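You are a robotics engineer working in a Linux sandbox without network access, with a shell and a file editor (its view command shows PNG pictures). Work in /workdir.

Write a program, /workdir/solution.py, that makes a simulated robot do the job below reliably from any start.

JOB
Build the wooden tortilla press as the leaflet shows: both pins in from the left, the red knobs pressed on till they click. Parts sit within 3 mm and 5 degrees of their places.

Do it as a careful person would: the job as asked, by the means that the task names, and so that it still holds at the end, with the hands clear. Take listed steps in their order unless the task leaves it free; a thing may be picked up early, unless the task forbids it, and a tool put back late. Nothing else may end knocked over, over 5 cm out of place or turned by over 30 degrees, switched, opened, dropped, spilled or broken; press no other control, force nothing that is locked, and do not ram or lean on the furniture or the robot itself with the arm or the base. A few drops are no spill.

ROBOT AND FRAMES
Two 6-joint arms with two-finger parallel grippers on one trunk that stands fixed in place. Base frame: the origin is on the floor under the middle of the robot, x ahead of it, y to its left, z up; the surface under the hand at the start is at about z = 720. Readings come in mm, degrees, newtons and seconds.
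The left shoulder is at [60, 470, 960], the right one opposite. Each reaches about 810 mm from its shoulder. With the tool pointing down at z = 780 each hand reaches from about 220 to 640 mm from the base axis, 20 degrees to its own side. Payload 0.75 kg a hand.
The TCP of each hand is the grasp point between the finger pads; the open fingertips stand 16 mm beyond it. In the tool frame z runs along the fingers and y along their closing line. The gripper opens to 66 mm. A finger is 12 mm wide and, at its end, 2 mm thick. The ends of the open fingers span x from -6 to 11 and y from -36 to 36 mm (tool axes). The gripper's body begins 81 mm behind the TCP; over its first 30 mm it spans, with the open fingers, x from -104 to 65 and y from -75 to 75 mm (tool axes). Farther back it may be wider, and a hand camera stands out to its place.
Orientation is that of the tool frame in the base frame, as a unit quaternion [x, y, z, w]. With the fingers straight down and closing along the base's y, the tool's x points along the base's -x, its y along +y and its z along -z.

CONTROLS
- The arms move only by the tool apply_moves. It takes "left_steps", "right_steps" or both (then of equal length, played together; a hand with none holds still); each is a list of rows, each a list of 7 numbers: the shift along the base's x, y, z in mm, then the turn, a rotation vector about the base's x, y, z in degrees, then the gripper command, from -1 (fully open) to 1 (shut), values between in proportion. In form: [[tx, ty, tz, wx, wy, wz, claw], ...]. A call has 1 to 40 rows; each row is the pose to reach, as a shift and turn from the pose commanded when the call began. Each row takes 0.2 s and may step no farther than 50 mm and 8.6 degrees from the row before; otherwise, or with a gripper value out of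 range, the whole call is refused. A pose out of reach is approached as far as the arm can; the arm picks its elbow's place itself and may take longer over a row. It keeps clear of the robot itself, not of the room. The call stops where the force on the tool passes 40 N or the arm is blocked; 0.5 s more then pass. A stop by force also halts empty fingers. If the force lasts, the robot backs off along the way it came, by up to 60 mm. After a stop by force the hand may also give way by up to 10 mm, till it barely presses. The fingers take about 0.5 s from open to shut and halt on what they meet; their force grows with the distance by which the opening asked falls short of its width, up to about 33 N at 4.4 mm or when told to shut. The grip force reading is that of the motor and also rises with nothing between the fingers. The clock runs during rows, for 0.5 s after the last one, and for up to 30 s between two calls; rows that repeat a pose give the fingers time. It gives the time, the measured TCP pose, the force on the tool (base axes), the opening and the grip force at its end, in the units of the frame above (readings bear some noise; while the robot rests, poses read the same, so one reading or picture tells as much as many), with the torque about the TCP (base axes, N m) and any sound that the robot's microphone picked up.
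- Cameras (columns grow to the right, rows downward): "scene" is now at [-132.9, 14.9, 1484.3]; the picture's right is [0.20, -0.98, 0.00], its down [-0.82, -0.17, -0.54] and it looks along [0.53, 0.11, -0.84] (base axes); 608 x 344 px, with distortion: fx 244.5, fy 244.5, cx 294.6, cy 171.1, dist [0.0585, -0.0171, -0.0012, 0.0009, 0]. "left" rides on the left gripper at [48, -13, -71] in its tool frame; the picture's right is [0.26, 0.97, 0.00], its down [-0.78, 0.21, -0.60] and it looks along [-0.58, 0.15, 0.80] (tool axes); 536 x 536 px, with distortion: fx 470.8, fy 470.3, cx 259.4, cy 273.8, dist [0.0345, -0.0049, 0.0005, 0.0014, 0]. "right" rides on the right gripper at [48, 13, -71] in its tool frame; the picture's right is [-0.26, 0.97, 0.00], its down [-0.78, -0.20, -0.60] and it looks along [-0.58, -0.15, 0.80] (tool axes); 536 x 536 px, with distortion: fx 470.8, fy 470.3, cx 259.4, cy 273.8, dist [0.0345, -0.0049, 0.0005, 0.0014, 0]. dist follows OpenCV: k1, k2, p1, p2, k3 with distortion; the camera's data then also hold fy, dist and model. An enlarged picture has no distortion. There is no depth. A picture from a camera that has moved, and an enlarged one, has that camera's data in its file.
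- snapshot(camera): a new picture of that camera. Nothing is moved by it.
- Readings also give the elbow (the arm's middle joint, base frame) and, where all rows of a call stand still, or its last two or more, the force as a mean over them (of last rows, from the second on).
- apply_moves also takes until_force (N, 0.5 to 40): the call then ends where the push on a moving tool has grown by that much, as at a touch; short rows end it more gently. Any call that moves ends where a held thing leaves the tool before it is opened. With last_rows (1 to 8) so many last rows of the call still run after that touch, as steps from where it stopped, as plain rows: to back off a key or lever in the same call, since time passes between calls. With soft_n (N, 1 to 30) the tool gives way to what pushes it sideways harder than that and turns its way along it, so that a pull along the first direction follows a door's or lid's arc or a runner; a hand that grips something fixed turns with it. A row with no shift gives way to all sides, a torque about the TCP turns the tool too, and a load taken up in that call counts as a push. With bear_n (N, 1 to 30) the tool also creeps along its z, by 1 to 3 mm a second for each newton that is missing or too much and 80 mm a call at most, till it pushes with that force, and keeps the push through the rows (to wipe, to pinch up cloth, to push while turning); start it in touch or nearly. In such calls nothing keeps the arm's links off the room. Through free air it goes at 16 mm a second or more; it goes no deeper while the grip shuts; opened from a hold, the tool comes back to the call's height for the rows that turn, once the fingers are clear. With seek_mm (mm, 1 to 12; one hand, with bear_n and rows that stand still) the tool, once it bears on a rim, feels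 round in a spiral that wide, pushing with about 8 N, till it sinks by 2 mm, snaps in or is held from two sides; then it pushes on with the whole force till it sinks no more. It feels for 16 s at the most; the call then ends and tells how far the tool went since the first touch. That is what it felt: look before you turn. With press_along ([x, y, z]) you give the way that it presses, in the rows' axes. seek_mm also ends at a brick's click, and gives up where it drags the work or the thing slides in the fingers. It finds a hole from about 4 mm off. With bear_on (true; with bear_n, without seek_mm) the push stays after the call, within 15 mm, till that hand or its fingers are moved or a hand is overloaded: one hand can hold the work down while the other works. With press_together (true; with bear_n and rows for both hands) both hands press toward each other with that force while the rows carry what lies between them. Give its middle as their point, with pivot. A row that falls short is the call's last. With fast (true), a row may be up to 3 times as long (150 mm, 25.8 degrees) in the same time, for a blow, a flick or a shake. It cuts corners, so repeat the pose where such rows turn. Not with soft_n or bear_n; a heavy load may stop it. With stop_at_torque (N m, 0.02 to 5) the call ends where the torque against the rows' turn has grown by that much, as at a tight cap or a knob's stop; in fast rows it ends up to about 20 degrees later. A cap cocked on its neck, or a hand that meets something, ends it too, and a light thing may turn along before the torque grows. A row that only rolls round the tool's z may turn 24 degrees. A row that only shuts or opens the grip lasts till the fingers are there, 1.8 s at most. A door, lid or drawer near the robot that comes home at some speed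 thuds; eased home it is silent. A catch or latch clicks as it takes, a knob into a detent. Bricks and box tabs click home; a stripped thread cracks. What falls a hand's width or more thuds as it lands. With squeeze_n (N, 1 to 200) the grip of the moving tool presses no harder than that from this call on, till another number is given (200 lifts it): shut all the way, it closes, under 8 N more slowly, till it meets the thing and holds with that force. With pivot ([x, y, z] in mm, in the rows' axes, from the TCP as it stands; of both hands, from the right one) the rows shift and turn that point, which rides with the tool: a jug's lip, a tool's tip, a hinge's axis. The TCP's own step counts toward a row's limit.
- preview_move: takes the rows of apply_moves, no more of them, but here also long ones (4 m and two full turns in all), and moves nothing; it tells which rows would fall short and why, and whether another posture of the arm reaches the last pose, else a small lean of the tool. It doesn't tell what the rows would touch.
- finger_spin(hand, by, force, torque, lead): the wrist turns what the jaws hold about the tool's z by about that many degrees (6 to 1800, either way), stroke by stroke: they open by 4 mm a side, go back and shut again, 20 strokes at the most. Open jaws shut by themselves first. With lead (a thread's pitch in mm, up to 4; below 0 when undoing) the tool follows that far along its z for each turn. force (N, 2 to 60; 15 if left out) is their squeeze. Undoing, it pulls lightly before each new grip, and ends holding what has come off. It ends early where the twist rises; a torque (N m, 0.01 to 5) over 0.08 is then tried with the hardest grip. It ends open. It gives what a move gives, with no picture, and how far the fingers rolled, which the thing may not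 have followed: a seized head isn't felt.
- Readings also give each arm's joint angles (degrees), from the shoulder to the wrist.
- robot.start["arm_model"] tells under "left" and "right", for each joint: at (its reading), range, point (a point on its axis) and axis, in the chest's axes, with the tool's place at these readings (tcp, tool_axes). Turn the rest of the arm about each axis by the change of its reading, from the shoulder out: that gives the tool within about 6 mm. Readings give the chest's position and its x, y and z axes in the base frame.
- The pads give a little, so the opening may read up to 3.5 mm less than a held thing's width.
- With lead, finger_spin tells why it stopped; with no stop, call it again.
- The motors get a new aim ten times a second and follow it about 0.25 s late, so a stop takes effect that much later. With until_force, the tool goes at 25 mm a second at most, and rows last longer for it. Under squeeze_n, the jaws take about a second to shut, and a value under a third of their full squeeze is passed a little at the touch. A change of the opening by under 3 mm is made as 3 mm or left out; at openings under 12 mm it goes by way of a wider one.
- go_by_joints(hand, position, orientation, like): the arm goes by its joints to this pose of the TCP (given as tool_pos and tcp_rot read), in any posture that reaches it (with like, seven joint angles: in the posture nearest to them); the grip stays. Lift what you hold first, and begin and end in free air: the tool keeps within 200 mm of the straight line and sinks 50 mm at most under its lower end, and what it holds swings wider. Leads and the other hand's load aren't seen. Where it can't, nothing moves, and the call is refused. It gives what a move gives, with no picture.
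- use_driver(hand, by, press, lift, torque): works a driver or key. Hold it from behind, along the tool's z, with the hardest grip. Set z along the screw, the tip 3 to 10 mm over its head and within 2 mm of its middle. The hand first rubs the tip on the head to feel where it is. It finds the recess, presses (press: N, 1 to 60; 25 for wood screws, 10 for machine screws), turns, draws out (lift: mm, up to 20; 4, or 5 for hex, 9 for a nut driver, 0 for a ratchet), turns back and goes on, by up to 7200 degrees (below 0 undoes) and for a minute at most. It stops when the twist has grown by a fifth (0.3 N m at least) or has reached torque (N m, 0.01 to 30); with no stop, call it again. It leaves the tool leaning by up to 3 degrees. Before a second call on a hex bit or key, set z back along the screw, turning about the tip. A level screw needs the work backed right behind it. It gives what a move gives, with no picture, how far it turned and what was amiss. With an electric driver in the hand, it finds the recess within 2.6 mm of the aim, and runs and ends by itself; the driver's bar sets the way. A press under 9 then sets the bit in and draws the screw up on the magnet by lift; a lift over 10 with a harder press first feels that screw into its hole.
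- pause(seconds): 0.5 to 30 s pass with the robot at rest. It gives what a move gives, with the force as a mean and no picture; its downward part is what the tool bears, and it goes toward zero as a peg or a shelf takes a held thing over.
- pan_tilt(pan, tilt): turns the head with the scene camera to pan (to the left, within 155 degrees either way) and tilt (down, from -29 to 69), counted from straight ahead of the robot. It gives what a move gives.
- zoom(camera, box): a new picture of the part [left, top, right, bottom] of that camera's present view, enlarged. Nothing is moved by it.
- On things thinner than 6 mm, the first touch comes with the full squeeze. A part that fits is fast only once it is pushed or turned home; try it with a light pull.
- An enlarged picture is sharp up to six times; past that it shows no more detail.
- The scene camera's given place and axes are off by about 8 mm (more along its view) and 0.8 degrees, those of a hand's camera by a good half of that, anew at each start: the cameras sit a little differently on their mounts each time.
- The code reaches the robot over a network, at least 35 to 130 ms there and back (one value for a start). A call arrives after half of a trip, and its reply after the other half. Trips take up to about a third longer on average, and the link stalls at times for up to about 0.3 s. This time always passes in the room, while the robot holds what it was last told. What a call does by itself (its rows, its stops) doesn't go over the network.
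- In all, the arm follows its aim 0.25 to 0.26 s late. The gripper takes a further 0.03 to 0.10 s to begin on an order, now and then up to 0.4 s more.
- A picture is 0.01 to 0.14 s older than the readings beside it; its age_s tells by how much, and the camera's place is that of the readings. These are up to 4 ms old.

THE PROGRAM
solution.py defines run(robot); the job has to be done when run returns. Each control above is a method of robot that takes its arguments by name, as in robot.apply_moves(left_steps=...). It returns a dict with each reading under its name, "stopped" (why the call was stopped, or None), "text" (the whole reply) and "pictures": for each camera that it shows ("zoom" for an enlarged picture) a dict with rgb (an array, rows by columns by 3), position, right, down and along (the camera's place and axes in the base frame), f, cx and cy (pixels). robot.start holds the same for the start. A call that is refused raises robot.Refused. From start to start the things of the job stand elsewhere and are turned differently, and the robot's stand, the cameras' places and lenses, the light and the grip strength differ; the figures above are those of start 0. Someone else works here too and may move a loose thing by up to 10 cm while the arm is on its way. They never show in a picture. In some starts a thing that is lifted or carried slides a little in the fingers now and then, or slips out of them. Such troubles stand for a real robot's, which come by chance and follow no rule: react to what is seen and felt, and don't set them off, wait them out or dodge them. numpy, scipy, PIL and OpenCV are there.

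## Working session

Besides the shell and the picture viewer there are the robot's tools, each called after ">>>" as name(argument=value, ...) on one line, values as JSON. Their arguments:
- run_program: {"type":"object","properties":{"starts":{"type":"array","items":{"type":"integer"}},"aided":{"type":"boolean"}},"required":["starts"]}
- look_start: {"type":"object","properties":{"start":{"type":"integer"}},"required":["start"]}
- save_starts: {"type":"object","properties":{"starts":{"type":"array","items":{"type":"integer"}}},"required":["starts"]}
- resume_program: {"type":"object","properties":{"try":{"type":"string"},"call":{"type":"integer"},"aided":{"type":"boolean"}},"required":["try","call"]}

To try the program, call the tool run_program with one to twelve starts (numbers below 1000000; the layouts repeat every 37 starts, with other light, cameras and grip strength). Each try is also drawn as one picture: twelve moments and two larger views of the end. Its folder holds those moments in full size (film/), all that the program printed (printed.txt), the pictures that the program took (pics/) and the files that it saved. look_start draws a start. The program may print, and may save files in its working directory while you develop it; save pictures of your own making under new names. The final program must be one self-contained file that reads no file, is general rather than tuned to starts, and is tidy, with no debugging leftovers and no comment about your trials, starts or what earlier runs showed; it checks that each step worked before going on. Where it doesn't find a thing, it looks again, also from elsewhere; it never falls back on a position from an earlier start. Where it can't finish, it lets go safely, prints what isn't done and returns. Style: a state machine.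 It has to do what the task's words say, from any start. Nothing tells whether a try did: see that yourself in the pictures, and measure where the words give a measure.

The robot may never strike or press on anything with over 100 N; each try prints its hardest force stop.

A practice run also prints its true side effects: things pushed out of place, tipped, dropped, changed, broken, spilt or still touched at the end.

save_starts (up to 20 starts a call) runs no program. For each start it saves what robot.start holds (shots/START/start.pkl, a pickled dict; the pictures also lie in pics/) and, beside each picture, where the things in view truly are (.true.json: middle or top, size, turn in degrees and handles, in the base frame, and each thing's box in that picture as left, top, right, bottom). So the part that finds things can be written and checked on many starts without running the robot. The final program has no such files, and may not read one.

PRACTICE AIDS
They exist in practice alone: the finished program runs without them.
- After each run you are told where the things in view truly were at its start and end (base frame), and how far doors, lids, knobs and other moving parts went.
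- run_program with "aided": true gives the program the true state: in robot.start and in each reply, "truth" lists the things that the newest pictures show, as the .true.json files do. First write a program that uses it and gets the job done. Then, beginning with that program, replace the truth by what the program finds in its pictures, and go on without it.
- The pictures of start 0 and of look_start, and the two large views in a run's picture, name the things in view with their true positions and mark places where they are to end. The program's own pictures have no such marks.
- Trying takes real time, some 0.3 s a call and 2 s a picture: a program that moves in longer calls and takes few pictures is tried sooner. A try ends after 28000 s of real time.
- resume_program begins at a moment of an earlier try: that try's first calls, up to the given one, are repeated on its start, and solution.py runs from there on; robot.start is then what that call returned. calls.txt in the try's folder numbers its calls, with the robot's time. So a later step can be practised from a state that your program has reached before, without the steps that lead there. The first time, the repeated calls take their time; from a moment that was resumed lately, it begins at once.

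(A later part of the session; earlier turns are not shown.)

```bash
cd /workdir; cat src/c_vision.py src/d_search.py
```

```text
# ------------------------------------------------------------------------------------------------ pictures

def picture_pose(picture):
    T = np.eye(4)
    T[:3, :3] = Rotation.from_matrix(np.array([picture[key] for key in ("right", "down", "along")], float).T).as_matrix()
    T[:3, 3] = picture["position"]
    return T


def band(value, low, high, soft):
    return np.clip(np.minimum(value - low, high - value) / soft + 0.5, 0, 1)


class View:
    """An undistorted picture; `pose` is the best estimate of where its camera stood."""

    def __init__(self, picture, camera):
        self.camera, self.pose = camera, picture_pose(picture)
        self.rgb = np.asarray(picture["rgb"], np.uint8)
        self.focus, self.centre = picture["f"], np.array([picture["cx"], picture["cy"]])
        self.size = np.array(self.rgb.shape[1::-1])
        self.tone = cv2.GaussianBlur(np.sqrt(self.rgb.astype(np.float32) / 255 + 0.02), (0, 0), 0.7)
        self.maps = {}

    def project(self, points):
        local = carry(inv(self.pose), points)
        return local[..., :2] / np.maximum(local[..., 2:], 1.0) * self.focus + self.centre

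    def inside(self, pixels, border=4):
        return np.all((pixels > border) & (pixels < self.size - 1 - border), axis=-1)

    def normals(self, points, tangents):
        along = self.project(points + 0.1 * tangents) - self.project(points)
        return unit(along[:, ::-1] * (-1, 1))

    def scale(self, point):
        """Pixels to the mm at a point."""
        return self.focus / max(carry(inv(self.pose), point)[2], 20.0)

    def slopes(self, points, normals):
        """How far the points' pixels move along their normals for each part of a twist of the points."""
        local = carry(inv(self.pose), points)
        push = np.c_[normals, -np.sum(normals * local[:, :2], axis=1) / local[:, 2]] * (self.focus / local[:, 2:])
        push = push @ self.pose[:3, :3].T
        return np.hstack([push, np.cross(points, push)])

    def edges(self, pixels, normals, ridges, reach):
        """How far along each normal the best edge or drawn line lies, and how much it is to be trusted."""
        steps = np.arange(-np.ceil(reach) - 2, np.ceil(reach) + 2.01, 0.5)
        profile = 0
        for aside in (-1.5, 0, 1.5):
            at = pixels[:, None] + steps[:, None] * normals[:, None] + aside * (normals[:, ::-1] * (1, -1))[:, None]
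            profile = profile + cv2.remap(self.tone, at.astype(np.float32), None, cv2.INTER_LINEAR, borderMode=cv2.BORDER_REPLICATE) / 3
        strength = length(profile[:, 4:-2] - profile[:, 2:-4])
        strength[ridges] = (profile[ridges, 6:] + profile[ridges, :-6] - 2 * profile[ridges, 3:-3]).mean(axis=2).clip(min=0)
        steps = steps[4:-4]
        before, here, after = strength[:, :-2], strength[:, 1:-1], strength[:, 2:]
        merit = np.sqrt(here) * (here >= before) * (here >= after) * np.exp(-0.5 * (steps / reach) ** 2)
        rows, best = np.arange(len(pixels)), merit.argmax(axis=1)
        before, here, after = before[rows, best], here[rows, best], after[rows, best]
        offsets = steps[best] + np.clip(0.25 * (before - after) / np.minimum(before - 2 * here + after, -1e-9), -0.5, 0.5)
        return offsets, (merit[rows, best] > 0) * here**4 / (here**4 + 0.014**4)

    def outlines(self, pixels, normals, shrink):
        """Between 0 and 1: whether an edge of the right direction passes within a few pixels of the shrunk picture."""
        level = int(np.clip(np.round(-2 * np.log2(shrink)), 0, 5))
        shrink = 2 ** (-level / 2)
        if level not in self.maps:
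            tone = cv2.GaussianBlur(cv2.resize(self.tone, None, fx=shrink, fy=shrink, interpolation=cv2.INTER_AREA), (0, 0), 1.0)
            gx, gy = cv2.Sobel(tone, -1, 1, 0) / 8, cv2.Sobel(tone, -1, 0, 1) / 8
            xx, xy, yy = (gx * gx).sum(axis=2), (gx * gy).sum(axis=2), (gy * gy).sum(axis=2)
            self.maps[level] = np.array([
                cv2.GaussianBlur(((xx * np.cos(a) ** 2 + xy * np.sin(2 * a) + yy * np.sin(a) ** 2) / (xx + yy + 1e-4)) ** 4, (0, 0), 1.0)
                for a in np.arange(12) * np.pi / 12], np.float32)
        table = self.maps[level]
        turn = np.rint(np.arctan2(normals[..., 1], normals[..., 0]) * 12 / np.pi).astype(int) % 12
        column, row = np.moveaxis(((pixels + 0.5) * shrink).astype(int), -1, 0)
        return table[turn, row.clip(0, table.shape[1] - 1), column.clip(0, table.shape[2] - 1)]

    def colours(self, pixels, colour):
        """Between 0 and 1: whether the pixels have the named colour."""
        if colour not in self.maps:
            hue, saturation, value = cv2.split(cv2.cvtColor(cv2.GaussianBlur(self.rgb.astype(np.float32) / 255, (0, 0), 1.0), cv2.COLOR_RGB2HSV))
            hue = (hue + 180) % 360 - 180
            self.maps[colour] = {
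                "brown": lambda: band(hue, 9, 30, 6) * band(saturation, 0.36, 2, 0.1) * band(value, 0.12, 2, 0.06),
                "maroon": lambda: band(hue, -25, 13, 6) * band(saturation, 0.33, 2, 0.1) * band(value, 0.06, 0.8, 0.06),
                "red": lambda: band(hue, -20, 12, 6) * band(saturation, 0.5, 2, 0.1) * band(value, 0.25, 2, 0.1),
                "pale": lambda: band(hue, 27, 65, 6) * band(saturation, 0.12, 2, 0.06),
                "green": lambda: band(hue, 85, 160, 10) * band(saturation, 0.3, 2, 0.1),
                "black": lambda: band(value, -1, 0.3, 0.1)}[colour]()
        column, row = np.moveaxis((pixels + 0.5).astype(int), -1, 0)
        return self.maps[colour][row.clip(0, self.size[1] - 1), column.clip(0, self.size[0] - 1)]

    def align(self, points, normals, doubt):
        """The small rigid motion, within the covariance `doubt` about their middle, that lays the samples best on edges."""
        middle, every = points.mean(axis=0), max(1, len(points) // 220)
        points, normals = points[::every], normals[::every]
        slopes = self.slopes(points, normals) @ twist_map(pose(middle))
        metric, prior, random = slopes.T @ slopes / len(points), np.linalg.inv(doubt), np.random.default_rng(0)
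        count = int(np.clip(40 * np.sqrt(np.linalg.det(np.eye(6) + doubt @ metric / 4)), 200, 12000))
        guesses = np.vstack([np.zeros(6), random.multivariate_normal(np.zeros(6), 1.7 * doubt, count)])
        for shrink, scatter in ((0.35 if count > 3000 else 0.5, 3.5), (0.5, 2.0), (0.7, 1.2), (1.0, 0.7), (1.0, 0.7)):
            merit = -0.002 * np.sum(guesses @ prior * guesses, axis=1)
            for part in np.array_split(np.arange(len(guesses)), len(guesses) // 1000 + 1):
                pixels = self.project(points + guesses[part, None, :3] + np.cross(guesses[part, None, 3:] * DEGREE, points - middle))
                merit[part] += np.mean(self.inside(pixels, 0) * (self.outlines(pixels, normals, shrink) - 0.15), axis=1)
            best = guesses[np.argsort(-merit)[:max(6, len(guesses) // 60)]]
            near = np.linalg.inv(prior + metric / scatter**2 * 3)
            guesses = np.vstack([best, best.repeat(40, axis=0) + random.multivariate_normal(np.zeros(6), (near + near.T) / 2, 40 * len(best))])
        return pose(middle + best[0, :3], best[0, 3:]) @ pose(-middle)


# ------------------------------------------------------------------------------------------------ what is believed

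def spread(shift, turn):
    """Standard deviations of a pose, each of the two parts given as one number or three."""
    return np.r_[np.broadcast_to(shift, 3), np.broadcast_to(turn, 3)].astype(float)


class Body:
    """A frame that rides on a parent frame, with a shape or without. Its six errors are in its own axes."""

    errors = 6

    def __init__(self, kind=None, parent=None, local=np.eye(4)):
        self.kind, self.parent, self.local, self.slot = kind, parent, local, None
        self.known = True

    @property
    def pose(self):
        return self.local if self.parent is None else self.parent.pose @ self.local

    @property
    def at(self):
        return self.pose[:3, 3]

    def motion(self, size):
        """The twist that each of the filter's errors gives this frame."""
        G = np.zeros((6, size)) if self.parent is None else self.parent.motion(size)
        if self.slot is not None:
            G[:, self.slot] = twist_map(self.pose)
        return G

    def nudge(self, by):
        self.local = self.local @ pose(by[:3], by[3:])

    @property
    def middle(self):
        return carry(self.pose, SHAPES[self.kind].middle)

    @property
    def root(self):
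        return self if self.parent is None else self.parent.root

    def rides_on(self, other):
        return self is other or (self.parent is not None and self.parent.rides_on(other))


class Linkage(Body):
    """The tool's pose by an arm's joints, whose errors are the joints' offsets, their sag and the shoulder's place."""

    errors = 12
    SPREAD = np.array([1.5, 1.5, 1.5, 1.8, 1.8, 1.8, 0.8, 0.8, 0.8, 2, 2, 2])

    def __init__(self, side):
        super().__init__()
        self.side, self.local, self.q, self.cached = side, np.zeros(12), np.zeros(6), (None, None)

    def solve(self, q):
        """The true tool pose at these readings, and its twist for each error."""
        frames, axes, tool = links(self.side, q)
        loads = np.cross(tool[:3, 3] - frames[:, :3, 3], -Z)
        bends = np.zeros((6, 9))
        bends[:, :6] = np.eye(6)
        bends[[1, 2, 4], [6, 7, 8]] = np.sum(loads * axes, axis=1)[[1, 2, 4]] / (500, 300, 150)
        frames, axes, tool = links(self.side, q + bends @ self.local[:9])
        twists = np.vstack([np.cross(frames[:, :3, 3], axes).T, axes.T]) * DEGREE
        return shifted(tool, self.local[9:]), np.hstack([twists @ bends, np.eye(6, 3)])

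    def solved(self):
        key = self.q.tobytes() + self.local.tobytes()
        if key != self.cached[0]:
            self.cached = (key, self.solve(self.q))
        return self.cached[1]

    @property
    def pose(self):
        return self.solved()[0]

    def motion(self, size):
        G = np.zeros((6, size))
        G[:, self.slot] = self.solved()[1]
        return G

    def nudge(self, by):
        self.local = self.local + by


class Belief:
    """A Kalman filter over the errors of all bodies, updated with the edges found in pictures."""

    def __init__(self):
        self.bodies, self.cov = [], np.zeros((0, 0))

    def add(self, body, deviations=None):
        self.bodies.append(body)
        if deviations is not None:
            body.slot = slice(len(self.cov), len(self.cov) + body.errors)
            self.cov = np.pad(self.cov, (0, body.errors))
            self.loosen(body, deviations)
        return body

    def loosen(self, body, deviations, frame=None):
        """Adds to the doubt about a body, in its own axes or in those of a frame."""
        root = np.diag(deviations) if frame is None else np.linalg.solve(twist_map(body.pose), twist_map(frame) * deviations)
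        self.cov[body.slot, body.slot] += root @ root.T

    def fade(self, body, share, deviations):
        """Keeps only a share of what is known about an error that wanders about zero."""
        body.local = blend(np.eye(4), body.local, share)
        self.cov[body.slot] *= share
        self.cov[:, body.slot] *= share
        self.loosen(body, deviations * np.sqrt(1 - share**2))

    def put(self, body, parent, T, deviations, frame=None):
        """Starts afresh with a body, at the pose T and riding on the parent."""
        body.parent, body.local, body.known = parent, inv(parent.pose) @ T, True
        self.cov[body.slot], self.cov[:, body.slot] = 0, 0
        self.loosen(body, deviations, frame)

    def save(self):
        return [(body.parent, body.local, body.known) for body in self.bodies], self.cov.copy()

    def restore(self, saved):
        for body, state in zip(self.bodies, saved[0]):
            body.parent, body.local, body.known = state
        self.cov = saved[1].copy()

    def doubt(self, body, other, point):
        """Covariance of the shift (mm) of a point of a body, and of its turn (degrees), against another body."""
        G = np.linalg.solve(twist_map(pose(point)), body.motion(len(self.cov)) - other.motion(len(self.cov)))
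        return G @ self.cov @ G.T

    def solids(self, without=()):
        return [body for body in self.bodies if body.kind and body.known and body not in without]

    def hidden(self, view, points):
        """Which points other bodies hide in a view. The robot's parts are modelled roughly and get a margin."""
        hidden = np.zeros(len(points), bool)
        for body in self.solids():
            back = inv(body.pose)
            margin = {"finger": 1.0, "knuckle": 1.5, "left": 3.0, "right": 3.0, "forearm": 5.0}.get(body.kind, 0.0)
            eye = carry(back, view.pose[:3, 3])
            if not margin or SHAPES[body.kind].gap(eye[None]) > margin:
                hidden |= SHAPES[body.kind].hides(eye, carry(back, points), margin)
        return hidden

    def visible(self, view, bodies):
        """For each body the indices of the edge samples that the view should show."""
        facing = {}
        for body in bodies:
            if body.kind == "finger" and body.parent is not view.camera.parent:
                continue
            points, chosen = SHAPES[body.kind].contour(carry(inv(body.pose), view.pose[:3, 3]))
            points = carry(body.pose, points)
            chosen = np.flatnonzero(chosen & view.inside(view.project(points)) & (carry(inv(view.pose), points)[:, 2] > 30))
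            facing[body] = (chosen, points[chosen])
        if not facing:
            return {}
        hidden = self.hidden(view, np.vstack([points for _, points in facing.values()]))
        hidden = dict(zip(facing, np.split(hidden, np.cumsum([len(chosen) for chosen, _ in facing.values()])[:-1])))
        shown = {body: chosen if body.kind == "finger" else chosen[~hidden[body]] for body, (chosen, _) in facing.items()}
        return {body: chosen for body, chosen in shown.items() if len(chosen) >= 6}

    @staticmethod
    def samples(view, body, chosen):
        shape, T = SHAPES[body.kind], body.pose
        points = carry(T, shape.contour(carry(inv(T), view.pose[:3, 3]))[0][chosen])
        return points, view.project(points), view.normals(points, shape.tangents[chosen] @ T[:3, :3].T)

    def rough_alignment(self, view, shown):
        """A coarse match of the whole picture; what rides in a hand or is much in doubt is matched by itself."""
        groups, motions = {}, {}
        for body in shown:
            leader = body
            while leader.parent is not None and (leader.slot is None or np.diag(self.cov)[leader.slot].max() < 2):
                leader = leader.parent
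            if body.kind != "finger":
                groups.setdefault(leader, []).append(body)
        for group in groups.values():
            points, _, normals = map(np.vstack, zip(*(self.samples(view, body, shown[body]) for body in group)))
            doubt = self.doubt(max(group, key=lambda body: len(shown[body])), view.camera, points.mean(axis=0))
            motions.update(dict.fromkeys(group, view.align(points, normals, doubt + np.diag(spread(0.6, 0.2) ** 2))))
        return motions

    def evidence(self, view, body, chosen, reach, motion=None):
        """The information that a view holds on a body's twist against the camera, and the share of edges found."""
        points, pixels, normals = self.samples(view, body, chosen)
        shape, middle = SHAPES[body.kind], points.mean(axis=0)
        start = pixels if motion is None else view.project(carry(motion, points))
        offsets, trust = view.edges(start, normals, shape.ridges[chosen], reach)
        scale = view.scale(middle)
        noise = np.hypot(0.6, 0.15 * scale)
        weights = trust / (1 + (offsets / max(reach / 3, noise)) ** 2) ** 2 * min(1.0, shape.step * scale / 4) / noise**2
        slopes = view.slopes(points, normals)
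        information = slopes.T @ (slopes * weights[:, None])
        pull = slopes.T @ (weights * (offsets + np.sum((start - pixels) * normals, axis=1)))
        # However many samples there are, the model and the lens allow only so much precision.
        floor = twist_map(pose(middle)) * spread(0.12, 0.12 / DEGREE / max(length(points - middle).mean(), 5))
        temper = np.linalg.inv(np.eye(6) + information @ floor @ floor.T)
        return temper @ information, temper @ pull, np.mean(trust * (np.abs(offsets) < 1.2 * noise + 0.4))

    def fit(self, views, bodies, rough=True):
        """Fits all errors to the views. Gives, for each view and body, the count of samples and the share found."""
        size = len(self.cov)
        prior, moved = np.linalg.inv(self.cov), np.zeros(size)
        motions, shown, found = {view: {} for view in views}, {}, {}
        for turn, reach in enumerate((4, 5, 4, 3, 2.5, 2, 2)):
            information, pull, found = prior.copy(), -prior @ moved, {}
            for view in views:
                view.pose = view.camera.pose
                if turn in (0, 1, 4):
                    shown[view] = self.visible(view, bodies)
                if turn == 0 and rough:
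                    motions[view] = self.rough_alignment(view, shown[view])
                for body, chosen in shown[view].items():
                    local, drive, share = self.evidence(view, body, chosen, reach, motions[view].get(body) if turn == 0 else None)
                    G = body.motion(size) - view.camera.motion(size)
                    information += G.T @ local @ G
                    pull += G.T @ drive
                    found[view, body] = (len(chosen), share)
            step = np.linalg.solve(information, pull)
            moved += step
            for body in self.bodies:
                if body.slot is not None:
                    body.nudge(step[body.slot])
        cov = np.linalg.inv(information)
        self.cov = (cov + cov.T) / 2
        for view in views:
            view.pose = view.camera.pose
        return found


# ------------------------------------------------------------------------------------------------ searching for a thing

def grid(low, high, step):
    lines = [np.linspace(a, b, int(round((b - a) / step)) + 1) for a, b in zip(low, high)]
    return np.stack(np.meshgrid(*lines, indexing="ij"), axis=-1).reshape(-1, len(low))


PATCHES = {
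    "block": {"brown": grid((-12, -7, 4), (12, 7, 40), 12)},
    "post": {"brown": grid((-12, -11, 4), (12, 11, 76), 18)},
    "bar": {"maroon": grid((-47, -11, 0), (47, 11, 0), 11)},
    "lid": {"pale": grid((-88, -76, 12), (58, 76, 12), 36)},
    "lever": {"pale": grid((-108, -6, 0), (40, 6, 0), 12), "green": grid((56, -6, 0), (108, 6, 0), 12)},
    "base": {"pale": grid((-110, -75, -4), (110, 75, -4), 40), "red": grid((-120, -52, -13.6), (-120, 52, -13.6), 13)},
    "pin": {"black": grid((-5, 3, -5), (5, 11, 5), 5)},
    "knob": {"red": grid((-5, -15, -5), (5, -4, 5), 5)},
    "finger": {"black": grid((-1, 3, -20), (7, 3, 10), 5)}}


class Search:
    """Rates guesses at a body's pose by the edges and colours in some views; what others hide counts for nothing."""

    CELL = 4

    def __init__(self, belief, views, without, coarse):
        self.views, self.coarse = views, coarse
        self.depths = {view: self.depth_map(belief, view, without) for view in views}

    def depth_map(self, belief, view, without):
        columns, rows = (np.arange(self.CELL / 2, size + self.CELL, self.CELL) for size in view.size)
        pixels = np.stack(np.meshgrid(columns, rows), axis=-1)
        rays = unit(np.c_[(pixels.reshape(-1, 2) - view.centre) / view.focus, np.ones(len(rows) * len(columns))])
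        depth = np.full(len(rays), np.inf)
        for body in belief.solids(without):
            if body.kind != "board":
                camera = inv(body.pose) @ view.pose
                depth = np.minimum(depth, SHAPES[body.kind].cast(camera[:3, 3], rays @ camera[:3, :3].T))
        return cv2.erode(depth.reshape(len(rows), len(columns)).astype(np.float32), np.ones((2, 2)))

    def shows(self, view, points):
        pixels = view.project(points)
        column, row = np.moveaxis((pixels.clip(0, view.size - 1) / self.CELL).astype(int), -1, 0)
        return pixels, view.inside(pixels) & (length(points - view.pose[:3, 3]) < self.depths[view][row, column] + 8)

    def tinted(self, kind, points):
        """Which points could lie inside a thing of this kind, by their colour in the views that show them."""
        support, doubt = np.zeros(len(points)), np.zeros(len(points))
        for view in self.views:
            pixels, shown = self.shows(view, points)
            match = np.max([view.colours(pixels + aside, colour) for colour in PATCHES[kind] for aside in grid((-4, -4), (4, 4), 4)], axis=0)
            support, doubt = support + shown * match, doubt + shown * (1 - match)
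        return (support > 0.5) & (doubt < 0.5 * support)

    def rate(self, kind, T, shifts):
        """For the pose T moved by each shift: the evidence for it, and how many views' worth of it is in sight."""
        shape, merit, seen = SHAPES[kind], np.zeros(len(shifts)), np.zeros(len(shifts))
        cells = np.floor((shifts - shifts.min(axis=0)) / 60)
        for cell in np.unique(cells, axis=0):
            group = np.flatnonzero((cells == cell).all(axis=1))
            middle = shifts[group].mean(axis=0)
            here, aside = shifted(T, middle), (shifts[group] - middle)[:, None]
            for view in self.views:
                eye = carry(inv(here), view.pose[:3, 3])
                points, chosen = shape.contour(eye)
                chosen = np.flatnonzero(chosen)
                chosen = chosen[::max(1, len(chosen) // 90)]
                chosen = chosen[~shape.hides(eye, points[chosen])]
                points = carry(here, points[chosen])
                normals = view.normals(points, shape.tangents[chosen] @ here[:3, :3].T)
                pixels, shown = self.shows(view, points + aside)
                outline = view.outlines(pixels, normals, 1.5 / (self.coarse * view.scale(points.mean(axis=0))))
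                merit[group] += np.mean(shown * (outline - 0.25), axis=1)
                seen[group] += shown.mean(axis=1)
                for colour, patch in PATCHES[kind].items():
                    pixels, shown = self.shows(view, carry(here, patch) + aside)
                    merit[group] += np.mean(shown * (view.colours(pixels, colour) - 0.7), axis=1) / len(PATCHES[kind])
        return merit, seen
```

```bash
cd /workdir; cat src/e_robot.py
```

```text
# ------------------------------------------------------------------------------------------------ clearance

MARGINS = {"knuckle": 3, "left": 7, "right": 7, "forearm": 10, "leaflet": 15, "shirt": 10, "platform": 2}


class Cluster:
    """Several posed shapes as one set of points and solids, for measuring clearances. Rough models get a margin."""

    def __init__(self, pieces):
        solids = [np.c_[normals @ T[:3, :3].T, -bounds - MARGINS.get(kind, 0) - normals @ T[:3, :3].T @ T[:3, 3]]
                  for kind, T in pieces for normals, bounds, *_ in SHAPES[kind].solids]
        planes = np.array([np.resize(solid, (max(map(len, solids)), 4)) for solid in solids], np.float32)
        self.normals, self.offsets = planes[..., :3].transpose(1, 0, 2), planes[..., 3].T[..., None]
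        self.points = np.vstack([carry(T, SHAPES[kind].skin) for kind, T in pieces]).astype(np.float32)
        self.margins = np.concatenate([np.full(len(SHAPES[kind].skin), MARGINS.get(kind, 0), np.float32) for kind, _ in pieces])
        self.low, self.high = self.points.min(axis=0) - 45, self.points.max(axis=0) + 45

    def distance(self, other, T):
        points = carry(T, other.points).astype(np.float32)
        close = np.all((points > self.low) & (points < self.high), axis=1)
        if not close.any():
            return 30.0
        points, margins = points[close], other.margins[close]
        middle, half = (points.max(axis=0) + points.min(axis=0)) / 2, np.ptp(points, axis=0) / 2
        near = (self.normals @ middle - np.abs(self.normals) @ half + self.offsets[..., 0]).max(axis=0) < 40
        gaps = (self.normals[:, near] @ points.T + self.offsets[:, near]).max(axis=0) - margins
        return float(gaps.min(initial=30.0))

    def clearance(self, other, T):
        """The gap, up to 30 mm, to another cluster that stands at the pose T."""
        return min(self.distance(other, T), other.distance(self, inv(T)))


# ------------------------------------------------------------------------------------------------ the robot

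class Trouble(Exception):
    """A step has gone wrong in a way that a fresh look and another attempt may mend."""


WANDER = spread(0.8, 0.3)
PARK = {name: shifted(pointing(0, 0), (330, 470 * side, 990)) for name, side in SIDES.items()}


def reported_pose(reply, name):
    T = pose(reply[name + "_tool_pos"])
    T[:3, :3] = Rotation.from_quat(reply[name + "_tcp_rot"]).as_matrix()
    return T


def jaw_poses(gap):
    return [pose(gap / 2 * Y), np.diag([1.0, -1, 1, 1]) @ pose(gap / 2 * Y)]


def hand_pieces(name, gap):
    return [(name, np.eye(4)), *((kind, T) for kind in ("finger", "knuckle") for T in jaw_poses(gap))]


@functools.cache
def empty_hand(name, gap):
    return Cluster(hand_pieces(name, gap))


class Arm:
    """One arm: where it truly is, and the commands that bring its soft, sticky joints to given angles."""

    # For each joint: by how much the command must usually lead it to move it down or up, and its N m for each degree.
    LEAD = np.array([[-0.17, 0.15], [-2.3, -0.2], [-0.65, 0.2], [-0.2, 0.15], [-0.35, 0.15], [-0.15, 0.15]])
    STIFFNESS = np.array([3.25, 3.25, 3.4, 1.2, 1.2, 0.5])

    def __init__(self, name, belief, start):
        self.name, self.side, self.belief = name, SIDES[name], belief
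        self.linkage = belief.add(Linkage(self.side), Linkage.SPREAD)
        self.tool = belief.add(Body(name, self.linkage), WANDER)
        mount = inv(reported_pose(start, name)) @ picture_pose(start["pictures"][name])
        self.camera = belief.add(Body(None, self.tool, mount), spread(3.5, 0.35))
        self.fingers = [belief.add(Body("finger", self.tool)) for _ in range(2)]
        self.knuckles = [belief.add(Body("knuckle", finger)) for finger in self.fingers]
        self.forearm = belief.add(Body("forearm", self.tool))
        self.linkage.q = np.delete(start[name + "_joint angles"], 2)
        self.aim, self.opening, self.held, self.grasp = reported_pose(start, name), WIDE_OPEN, None, None
        self.lead, self.lead_doubt = self.LEAD.copy(), np.zeros((6, 2, 2))
        self.command, self.sense = self.q, np.zeros(6, int)
        self.unsettle(1.0)
        self.read(start)

    @property
    def q(self):
        return self.linkage.q

    @property
    def pose(self):
        return self.tool.pose

    def read(self, reply):
        """Takes in new readings. The part of the error that the joints do not explain changes as the hand travels."""
        angles, reported = np.delete(reply[self.name + "_joint angles"], 2), reported_pose(reply, self.name)
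        rounded, weights = forward(self.side, angles), np.array([0.6, 0.6, 0.6, 0.7, 0.7, 0.7])
        miss = np.r_[reported[:3, 3] - rounded[:3, 3], turn_of(reported @ inv(rounded))] * weights
        J = jacobian(self.side, angles, reported[:3, 3]) * weights[:, None]
        before, self.linkage.q = self.pose, angles + np.linalg.solve(J.T @ J + np.eye(6), J.T @ miss)
        distance, angle = apart(before, self.pose)
        if distance + angle > 0.5:
            self.belief.fade(self.tool, np.exp(-(distance + 3 * angle + 4) / 500), WANDER)
            self.unsettle((distance + 3 * angle) / 400)
        self.gap, self.force = reply[self.name + "_finger_gap"], np.array(reply[self.name + "_contact_force"])
        for finger, T in zip(self.fingers, jaw_poses(self.gap)):
            finger.local = T
        frames, _, tool = links(self.side, self.q)
        self.forearm.local = inv(tool) @ frames[3]

    def pose_at(self, q):
        return self.linkage.solve(q)[0] @ self.tool.local

    def joints_for(self, T, like=None, rounds=3):
        """The readings at which the tool truly has the pose T, or None."""
        error = inv(forward(self.side, self.q)) @ self.pose
        for turn in range(rounds):
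            q = inverse(self.side, T @ inv(error), like)
            if q is None:
                return None
            if turn < rounds - 1:
                error = inv(forward(self.side, q)) @ self.pose_at(q)
        return q if np.all((q > JOINT_LOW + 2) & (q < JOINT_HIGH - 2)) else None

    def strain(self, T):
        """How awkward a tool pose is: near full stretch, near a straight wrist or near a joint's limit."""
        q = self.joints_for(T, rounds=2) if T[2, 2] < 0 and wrist_reach(self.side, T) < 615 else None
        if q is None or q[2] < 31 or q[4] < 14:
            return np.inf
        margins = np.minimum(q - JOINT_LOW, JOINT_HIGH - q)
        if margins.min() < 7:
            return np.inf
        return np.sum(np.clip([(66 - q[2]) / 15, (40 - q[4]) / 15, *(25 - margins) / 12], 0, None) ** 2) + (q[3] / 120) ** 2 + (q[5] / 150) ** 2

    def hand(self):
        """The gripper with its load, in the tool's axes."""
        load = [(self.held.kind, self.held.local)] if self.held else []
        return Cluster(hand_pieces(self.name, max(self.gap, self.opening)) + load)

    def line(self, *poses, step=12.0):
        """Joint angles, one set a row, along straight lines through the poses."""
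        path, here = [self.q], self.pose
        for T in poses:
            distance, angle = apart(here, T)
            count = int(max(distance / step, angle * 4 / step)) + 1
            for k in range(1, count + 1):
                path.append(self.joints_for(blend(here, T, k / count), path[-1]))
                if path[-1] is None:
                    raise Trouble(f"the {self.name} arm cannot reach along its line")
            here = T
        return path[1:]

    def swing(self, start, goal, step=32.0):
        """Joint angles, one set a row, of an even swing that starts and ends gently."""
        probes = [forward(self.side, start + share * (goal - start)) for share in np.linspace(0, 1, 7)]
        pace = max(max(distance / step, angle * 5 / step) for distance, angle in map(apart, probes, probes[1:]))
        count = int(7.5 * pace) + 1
        shares = np.arange(1, count + 1) / count
        return [start + (share - np.sin(2 * np.pi * share) / (9 * np.pi)) * (goal - start) for share in shares]

    def correction(self, T, nose, slack):
        """A short path that brings `nose`, a point in the tool's axes, to its place at the pose T.

        The wrist's joints move in jerks, so they stay where they are unless they are off by more than `slack`.
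        """
        goal = self.joints_for(T, self.q)
        if goal is None:
            raise Trouble(f"a pose is out of the {self.name} arm's reach")
        goal[3:] = np.where(np.abs(goal - self.q)[3:] > slack, goal[3:], self.q[3:])
        for _ in range(2):
            point = carry(self.pose_at(goal), nose)
            J = jacobian(self.side, goal, point)[:3, :3]
            goal[:3] += np.linalg.solve(J, carry(T, nose) - point)
        goal[:3] = np.where(np.abs(goal - self.q)[:3] * length(J.T) > 0.3, goal[:3], self.q[:3])
        count = int(apart(self.pose, self.pose_at(goal))[0] / 4) + 1
        return [self.q + (goal - self.q) * (k + 1) / count for k in range(count)]

    def circling(self, nose, way, radius):
        """A path that takes the nose round its present place, across `way`, in a spiral that widens and narrows again."""
        steer = np.linalg.inv(jacobian(self.side, self.q, carry(self.pose, nose))[:3, :3])
        across = unit(np.cross(way, X if abs(way[0]) < 0.7 else Y))
        return [self.q + np.r_[steer @ carry(pose(turn=way * 36 * k), across) * radius * min(k / 14, 1, (30 - k) / 5), 0, 0, 0]
                for k in range(1, 31)]

    def commands(self, path, nose=FINGERTIP, force=0 * Z):
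        """The commanded poses for a path along which the nose exerts a force.

        A joint that moves is led by its friction, after its slack is taken up.
        """
        commands, last, self.sense = [], self.q, np.zeros(6, int)
        torques = force @ jacobian(self.side, self.q, carry(self.pose, nose))[:3] / DEGREE / 1000
        middle, half = self.lead.mean(axis=1) + torques / self.STIFFNESS, (self.lead[:, 1] - self.lead[:, 0]) / 2
        for q in path:
            self.sense = np.where(np.abs(q - last) > 0.005, np.sign(q - last), self.sense).astype(int)
            if not commands:
                commands.append(last + middle + 0.8 * self.sense * half)
            commands.append(q + middle + self.sense * half)
            last = q
        self.command = commands[-1]
        return [forward(self.side, np.clip(q, JOINT_LOW, JOINT_HIGH)) for q in commands]

    def unsettle(self, share):
        """The joints' leads change with the posture and the load."""
        self.lead_doubt += np.array([0.06, 0.6, 0.4, 0.08, 0.15, 0.05])[:, None, None] ** 2 * min(share, 1) * [[1, 0.5], [0.5, 1]]

    def learn(self):
        """After a move in free air, each joint that moved has stopped where its lead just fails to move it on."""
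        for joint in np.flatnonzero(self.sense):
            way, doubt = int(self.sense[joint] > 0), self.lead_doubt[joint]
            gain = doubt[way] / (doubt[way, way] + (0.08, 0.12, 0.14, 0.25, 0.25, 0.25)[joint] ** 2)
            self.lead[joint] += gain * np.clip(self.command[joint] - self.q[joint] - self.lead[joint, way], -1.5, 1.5)
            self.lead[joint].sort()
            doubt -= np.outer(gain, doubt[way])
        self.lead = np.clip(self.lead, self.LEAD - 1.8, self.LEAD + 1.8)
        self.unsettle(0.01)

    def rows(self, poses):
        claw = float(np.clip(1 - 2 * self.opening / WIDE_OPEN, -1, 1))
        rows = [[*map(float, T[:3, 3] - self.aim[:3, 3]), *map(float, turn_of(T @ inv(self.aim))), claw] for T in poses]
        self.aim = poses[-1]
        return rows


class Rig:
    """The robot with its belief about the room: moving, looking, and keeping the two in step."""

    def __init__(self, robot):
        self.robot, self.belief = robot, Belief()
        self.room = Body()
        self.eye = self.belief.add(Body(None, self.room), spread(8, 0.6))
        self.platform = self.belief.add(Body("platform", self.room))
        self.arms = [Arm(name, self.belief, robot.start) for name in SIDES]
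        self.left, self.right = self.arms
        self.lenses = {name: {key: picture[key] for key in ("f", "cx", "cy", "dist")} | {"size": picture["rgb"].shape[1::-1]}
                       for name, picture in robot.start["pictures"].items()}
        self.heard = ""

    def call(self, name, **arguments):
        reply = getattr(self.robot, name)(**arguments)
        if "left_tool_pos" in reply:
            for arm in self.arms:
                arm.read(reply)
        self.heard += reply["text"]
        return reply

    def anchor(self, arm):
        """Makes the commanded pose a known one: the present reading."""
        arm.aim, arm.sense = forward(arm.side, arm.q), np.zeros(6, int)
        try:
            self.call("go_by_joints", hand=arm.name, position=arm.aim[:3, 3].tolist(), like=np.insert(arm.q, 2, 0).tolist(),
                      orientation=Rotation.from_matrix(arm.aim[:3, :3]).as_quat().tolist())
        except self.robot.Refused:
            pass  # A call that was stopped leaves the command at the reading anyway.

    def send(self, plans):
        """Plays commanded poses, a list for each arm, in rows that keep to the limits. False if they were cut short."""
        count = max(map(len, plans.values()))
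        rows, last = {arm: [] for arm in plans}, {arm: arm.aim for arm in plans}
        for k in range(count):
            goal = {arm: poses[min(k, len(poses) - 1)] for arm, poses in plans.items()}
            parts = 1 + int(max(max(distance / 48, angle / 8.3) for distance, angle in (apart(last[arm], goal[arm]) for arm in plans)))
            for arm in plans:
                rows[arm] += [blend(last[arm], goal[arm], (part + 1) / parts) for part in range(parts)]
            last = goal
        for first in range(0, max(map(len, rows.values())), 40):
            reply = self.call("apply_moves", **{arm.name + "_steps": arm.rows(rows[arm][first:first + 40]) for arm in plans})
            if reply["stopped"] or "out of reach" in reply["text"]:
                for arm in plans:
                    self.anchor(arm)
                return False
        return True

    def move(self, paths, pushes=None):
        """Moves arms along their paths of joint angles. `pushes` gives nose and force for those that are in touch."""
        pushes = pushes or {}
        done = self.send({arm: (poses := arm.commands(path, *pushes.get(arm, ()))) + poses[-1:] for arm, path in paths.items()})
        for arm in paths:
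            if done and arm not in pushes:
                arm.learn()
        return done

    def grip(self, arm, opening):
        """Opens or shuts the jaws while the arm holds still."""
        arm.opening = opening
        self.move({arm: [arm.q] * 2})

    def follow(self, arm, *poses, step=12.0):
        """Moves the tool through free air along straight lines."""
        if not self.move({arm: arm.line(*poses, step=step)}):
            raise Trouble(f"the {arm.name} hand met something")

    def settle(self, arm, T, nose=FINGERTIP, tolerance=1.0, way=0 * Z):
        """Brings a point of the tool to its place at the pose T; errors along `way` count less."""
        if apart(arm.pose, T)[0] > 12:
            self.follow(arm, T)
        for turn in range(9):
            miss, slack = carry(T, nose) - carry(arm.pose, nose), (0.3 + 0.3 * tolerance) * (1 + turn / 3)
            path = arm.correction(T, nose, slack)
            if length(miss - 0.7 * (miss @ way) * way) < tolerance * (1 + turn / 8) and np.all(path[-1][3:] == arm.q[3:]):
                break
            if not self.move({arm: path}):
                raise Trouble(f"the {arm.name} hand met something")

    def press(self, goals, first, most, tolerance=0.8):
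        """Brings noses to their places against resistance; `goals` gives each arm's pose, nose and way.

        The force added rises from `first` to `most` newtons as needed. Gives the distance that is still lacking.
        """
        forces = dict.fromkeys(goals, first)
        while True:
            done = self.move({arm: arm.correction(T, nose, 1.5) for arm, (T, nose, _) in goals.items()},
                             {arm: (nose, forces[arm] * way) for arm, (_, nose, way) in goals.items()})
            lacking = {arm: (carry(T, nose) - carry(arm.pose, nose)) @ way for arm, (T, nose, way) in goals.items()}
            behind = [arm for arm in goals if lacking[arm] > tolerance]
            if not done or not behind or any(forces[arm] >= most for arm in behind):
                return max(lacking.values())
            for arm in behind:
                forces[arm] = min(most, forces[arm] + np.clip(0.8 * lacking[arm], 1, 4))

    def other(self, arm):
        return self.right if arm is self.left else self.left

    def clutter(self, without, more=(), but=None):
        """The solids, less one and less all that ride on the bodies `without`, and further pairs of kind and pose."""
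        return Cluster([*((body.kind, body.pose) for body in self.belief.solids([but]) if not any(map(body.rides_on, without))), *more])

    def route(self, arm, goal):
        """A path to the joint angles `goal` that stays clear of everything, over higher ground if need be."""
        hand, clutter, ends, best = arm.hand(), self.clutter([arm.tool]), (arm.q, goal), (-np.inf, None)
        poses = [arm.pose_at(q) for q in ends]
        room = [clutter.clearance(hand, T) for T in poses]
        for lifts in ((0, 0), (40, 0), (0, 40), (40, 40), (90, 40), (40, 90), (90, 90), (160, 160), (240, 240)):
            stops = [ends[0], *(self.raised(arm, q, T, lift) for q, T, lift in zip(ends, poses, lifts) if lift), ends[1]]
            path = [q for a, b in zip(stops, stops[1:]) for q in arm.swing(a, b)]
            spare = np.inf
            for a, b in zip([arm.q] + path, path):
                for T in (arm.pose_at((a + b) / 2), arm.pose_at(b)):
                    need = min(20, *(gap + 0.15 * apart(T, end)[0] - 1 for gap, end in zip(room, poses)))
                    spare = min(spare, clutter.clearance(hand, T) - need)
                if spare < min(best[0], 0):
                    break
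            if spare >= 0:
                return path
            best = max(best, (spare, path), key=lambda option: option[0])
        if best[0] < -15:
            raise Trouble(f"the {arm.name} hand has no clear way")
        return best[1]

    @staticmethod
    def raised(arm, q, T, lift):
        """The joint angles for a pose higher up, drawn toward the shoulder as far as the reach demands."""
        inward = unit((shoulder(arm.side) - T[:3, 3]) * (1, 1, 0))
        for back in range(0, 200, 10):
            above = shifted(T, lift * Z + back * inward)
            if wrist_reach(arm.side, above) < 590 and (joints := arm.joints_for(above, q, 2)) is not None:
                return joints
        return q

    def travel(self, arm, T):
        """Takes the tool to a pose by a clear route."""
        goal = arm.joints_for(T)
        if goal is None:
            raise Trouble(f"a pose is out of the {arm.name} arm's reach")
        if not self.move({arm: self.route(arm, goal)}):
            raise Trouble(f"the {arm.name} hand met something on its way")

    def park(self, arm):
        if apart(arm.pose, PARK[arm.name])[0] > 40:
            self.travel(arm, PARK[arm.name])

    def turn_head(self, pan, tilt):
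        self.call("pan_tilt", pan=pan, tilt=tilt)
        picture = self.call("zoom", camera="scene", box=[0, 0, *self.lenses["scene"]["size"]])["pictures"]["zoom"]
        self.belief.put(self.eye, self.room, picture_pose(picture), spread(8, 0.6))

    def shoot(self, arm=None, at=None, width=np.inf):
        """A view of an arm's camera, or of the head's, enlarged till it is about `width` mm high round a point."""
        name, camera = (arm.name, arm.camera) if arm else ("scene", self.eye)
        lens = self.lenses[name]
        size = np.array(lens["size"], float)
        box, middle = size, size / 2
        if at is not None:
            local = carry(inv(camera.pose), at)
            box = size * np.clip(width * lens["f"] / local[2] / size[1], 1 / 6, 1)
            slope = local[:2] / local[2]
            middle = slope * (1 + lens["dist"][0] * slope @ slope) * lens["f"] + (lens["cx"], lens["cy"])
            middle = np.clip(middle, box / 2, size - box / 2)
        reply = self.call("zoom", camera=name, box=np.r_[middle - box / 2, middle + box / 2].round(1).tolist())
        view = View(reply["pictures"]["zoom"], camera)
        view.pose = camera.pose
        return view

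    def look(self, views, bodies):
        """Updates the belief with the views, and gives the share of its edges that each body showed.

        Bodies that are not where they should be are left out of the update; those out of sight are not listed.
        """
        saved, shares = self.belief.save(), {}
        bodies = [body for body in bodies if body.known]
        for _ in range(3):
            found = self.belief.fit(views, bodies) if bodies else {}
            for body in bodies:
                counts = np.array([result for (_, other), result in found.items() if other is body]).reshape(-1, 2)
                if counts[:, 0].sum() >= 15:
                    shares[body] = float(np.average(counts[:, 1], weights=counts[:, 0]))
            missing = [body for body in bodies if shares.get(body, 1) < 0.25]
            if not missing:
                break
            bodies = [body for body in bodies if body not in missing]
            self.belief.restore(saved)
        return shares

    def fit_camera_mount(self, arm, view):
        """Finds how the camera sits on the hand, from the open fingers in its view."""
        search, shifts = Search(self.belief, [view], self.belief.bodies, 1.5), grid((-13.5,) * 3, (13.5,) * 3, 1.5)
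        merit = sum(search.rate("finger", finger.pose, shifts)[0] for finger in arm.fingers) - (length(shifts) / 40) ** 2
        saved = self.belief.save()
        arm.camera.local = shifted(arm.camera.local, -shifts[merit.argmax()] @ arm.pose[:3, :3])
        found = self.belief.fit([view], arm.fingers, rough=False)
        if len(found) == 2 and min(share for _, share in found.values()) > 0.5:
            return True
        self.belief.restore(saved)
        return False

    def vantage(self, arm, at, sight, distance, keep_off=()):
        """A free and easy tool pose from which the camera has a point in the clear part of its view, about along `sight`.

        `keep_off` lists further pairs of kind and pose to stay clear of.
        """
        axis, options = unit(np.array([0, -0.15, 1])), []
        for heading, lean, roll in itertools.product(range(0, 360, 30), (10, 25, 40), range(0, 360, 30)):
            rotation = pointing(heading, lean, roll)
            camera = rotation @ arm.camera.local
            miss = np.arccos(np.clip(camera[:3, :3] @ axis @ unit(np.array(sight, float)), -1, 1)) / DEGREE
            if miss < 40:
                T = shifted(rotation, at - carry(camera, axis * distance))
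                options.append((arm.strain(T) + (miss / 12) ** 2 + apart(T, arm.pose)[1] / 90, T))
        hand, clutter = arm.hand(), self.clutter([arm.tool], keep_off)
        for cost, T in sorted(options, key=lambda option: option[0]):
            if cost < np.inf and clutter.clearance(hand, T) > 22:
                return T
        return None
```

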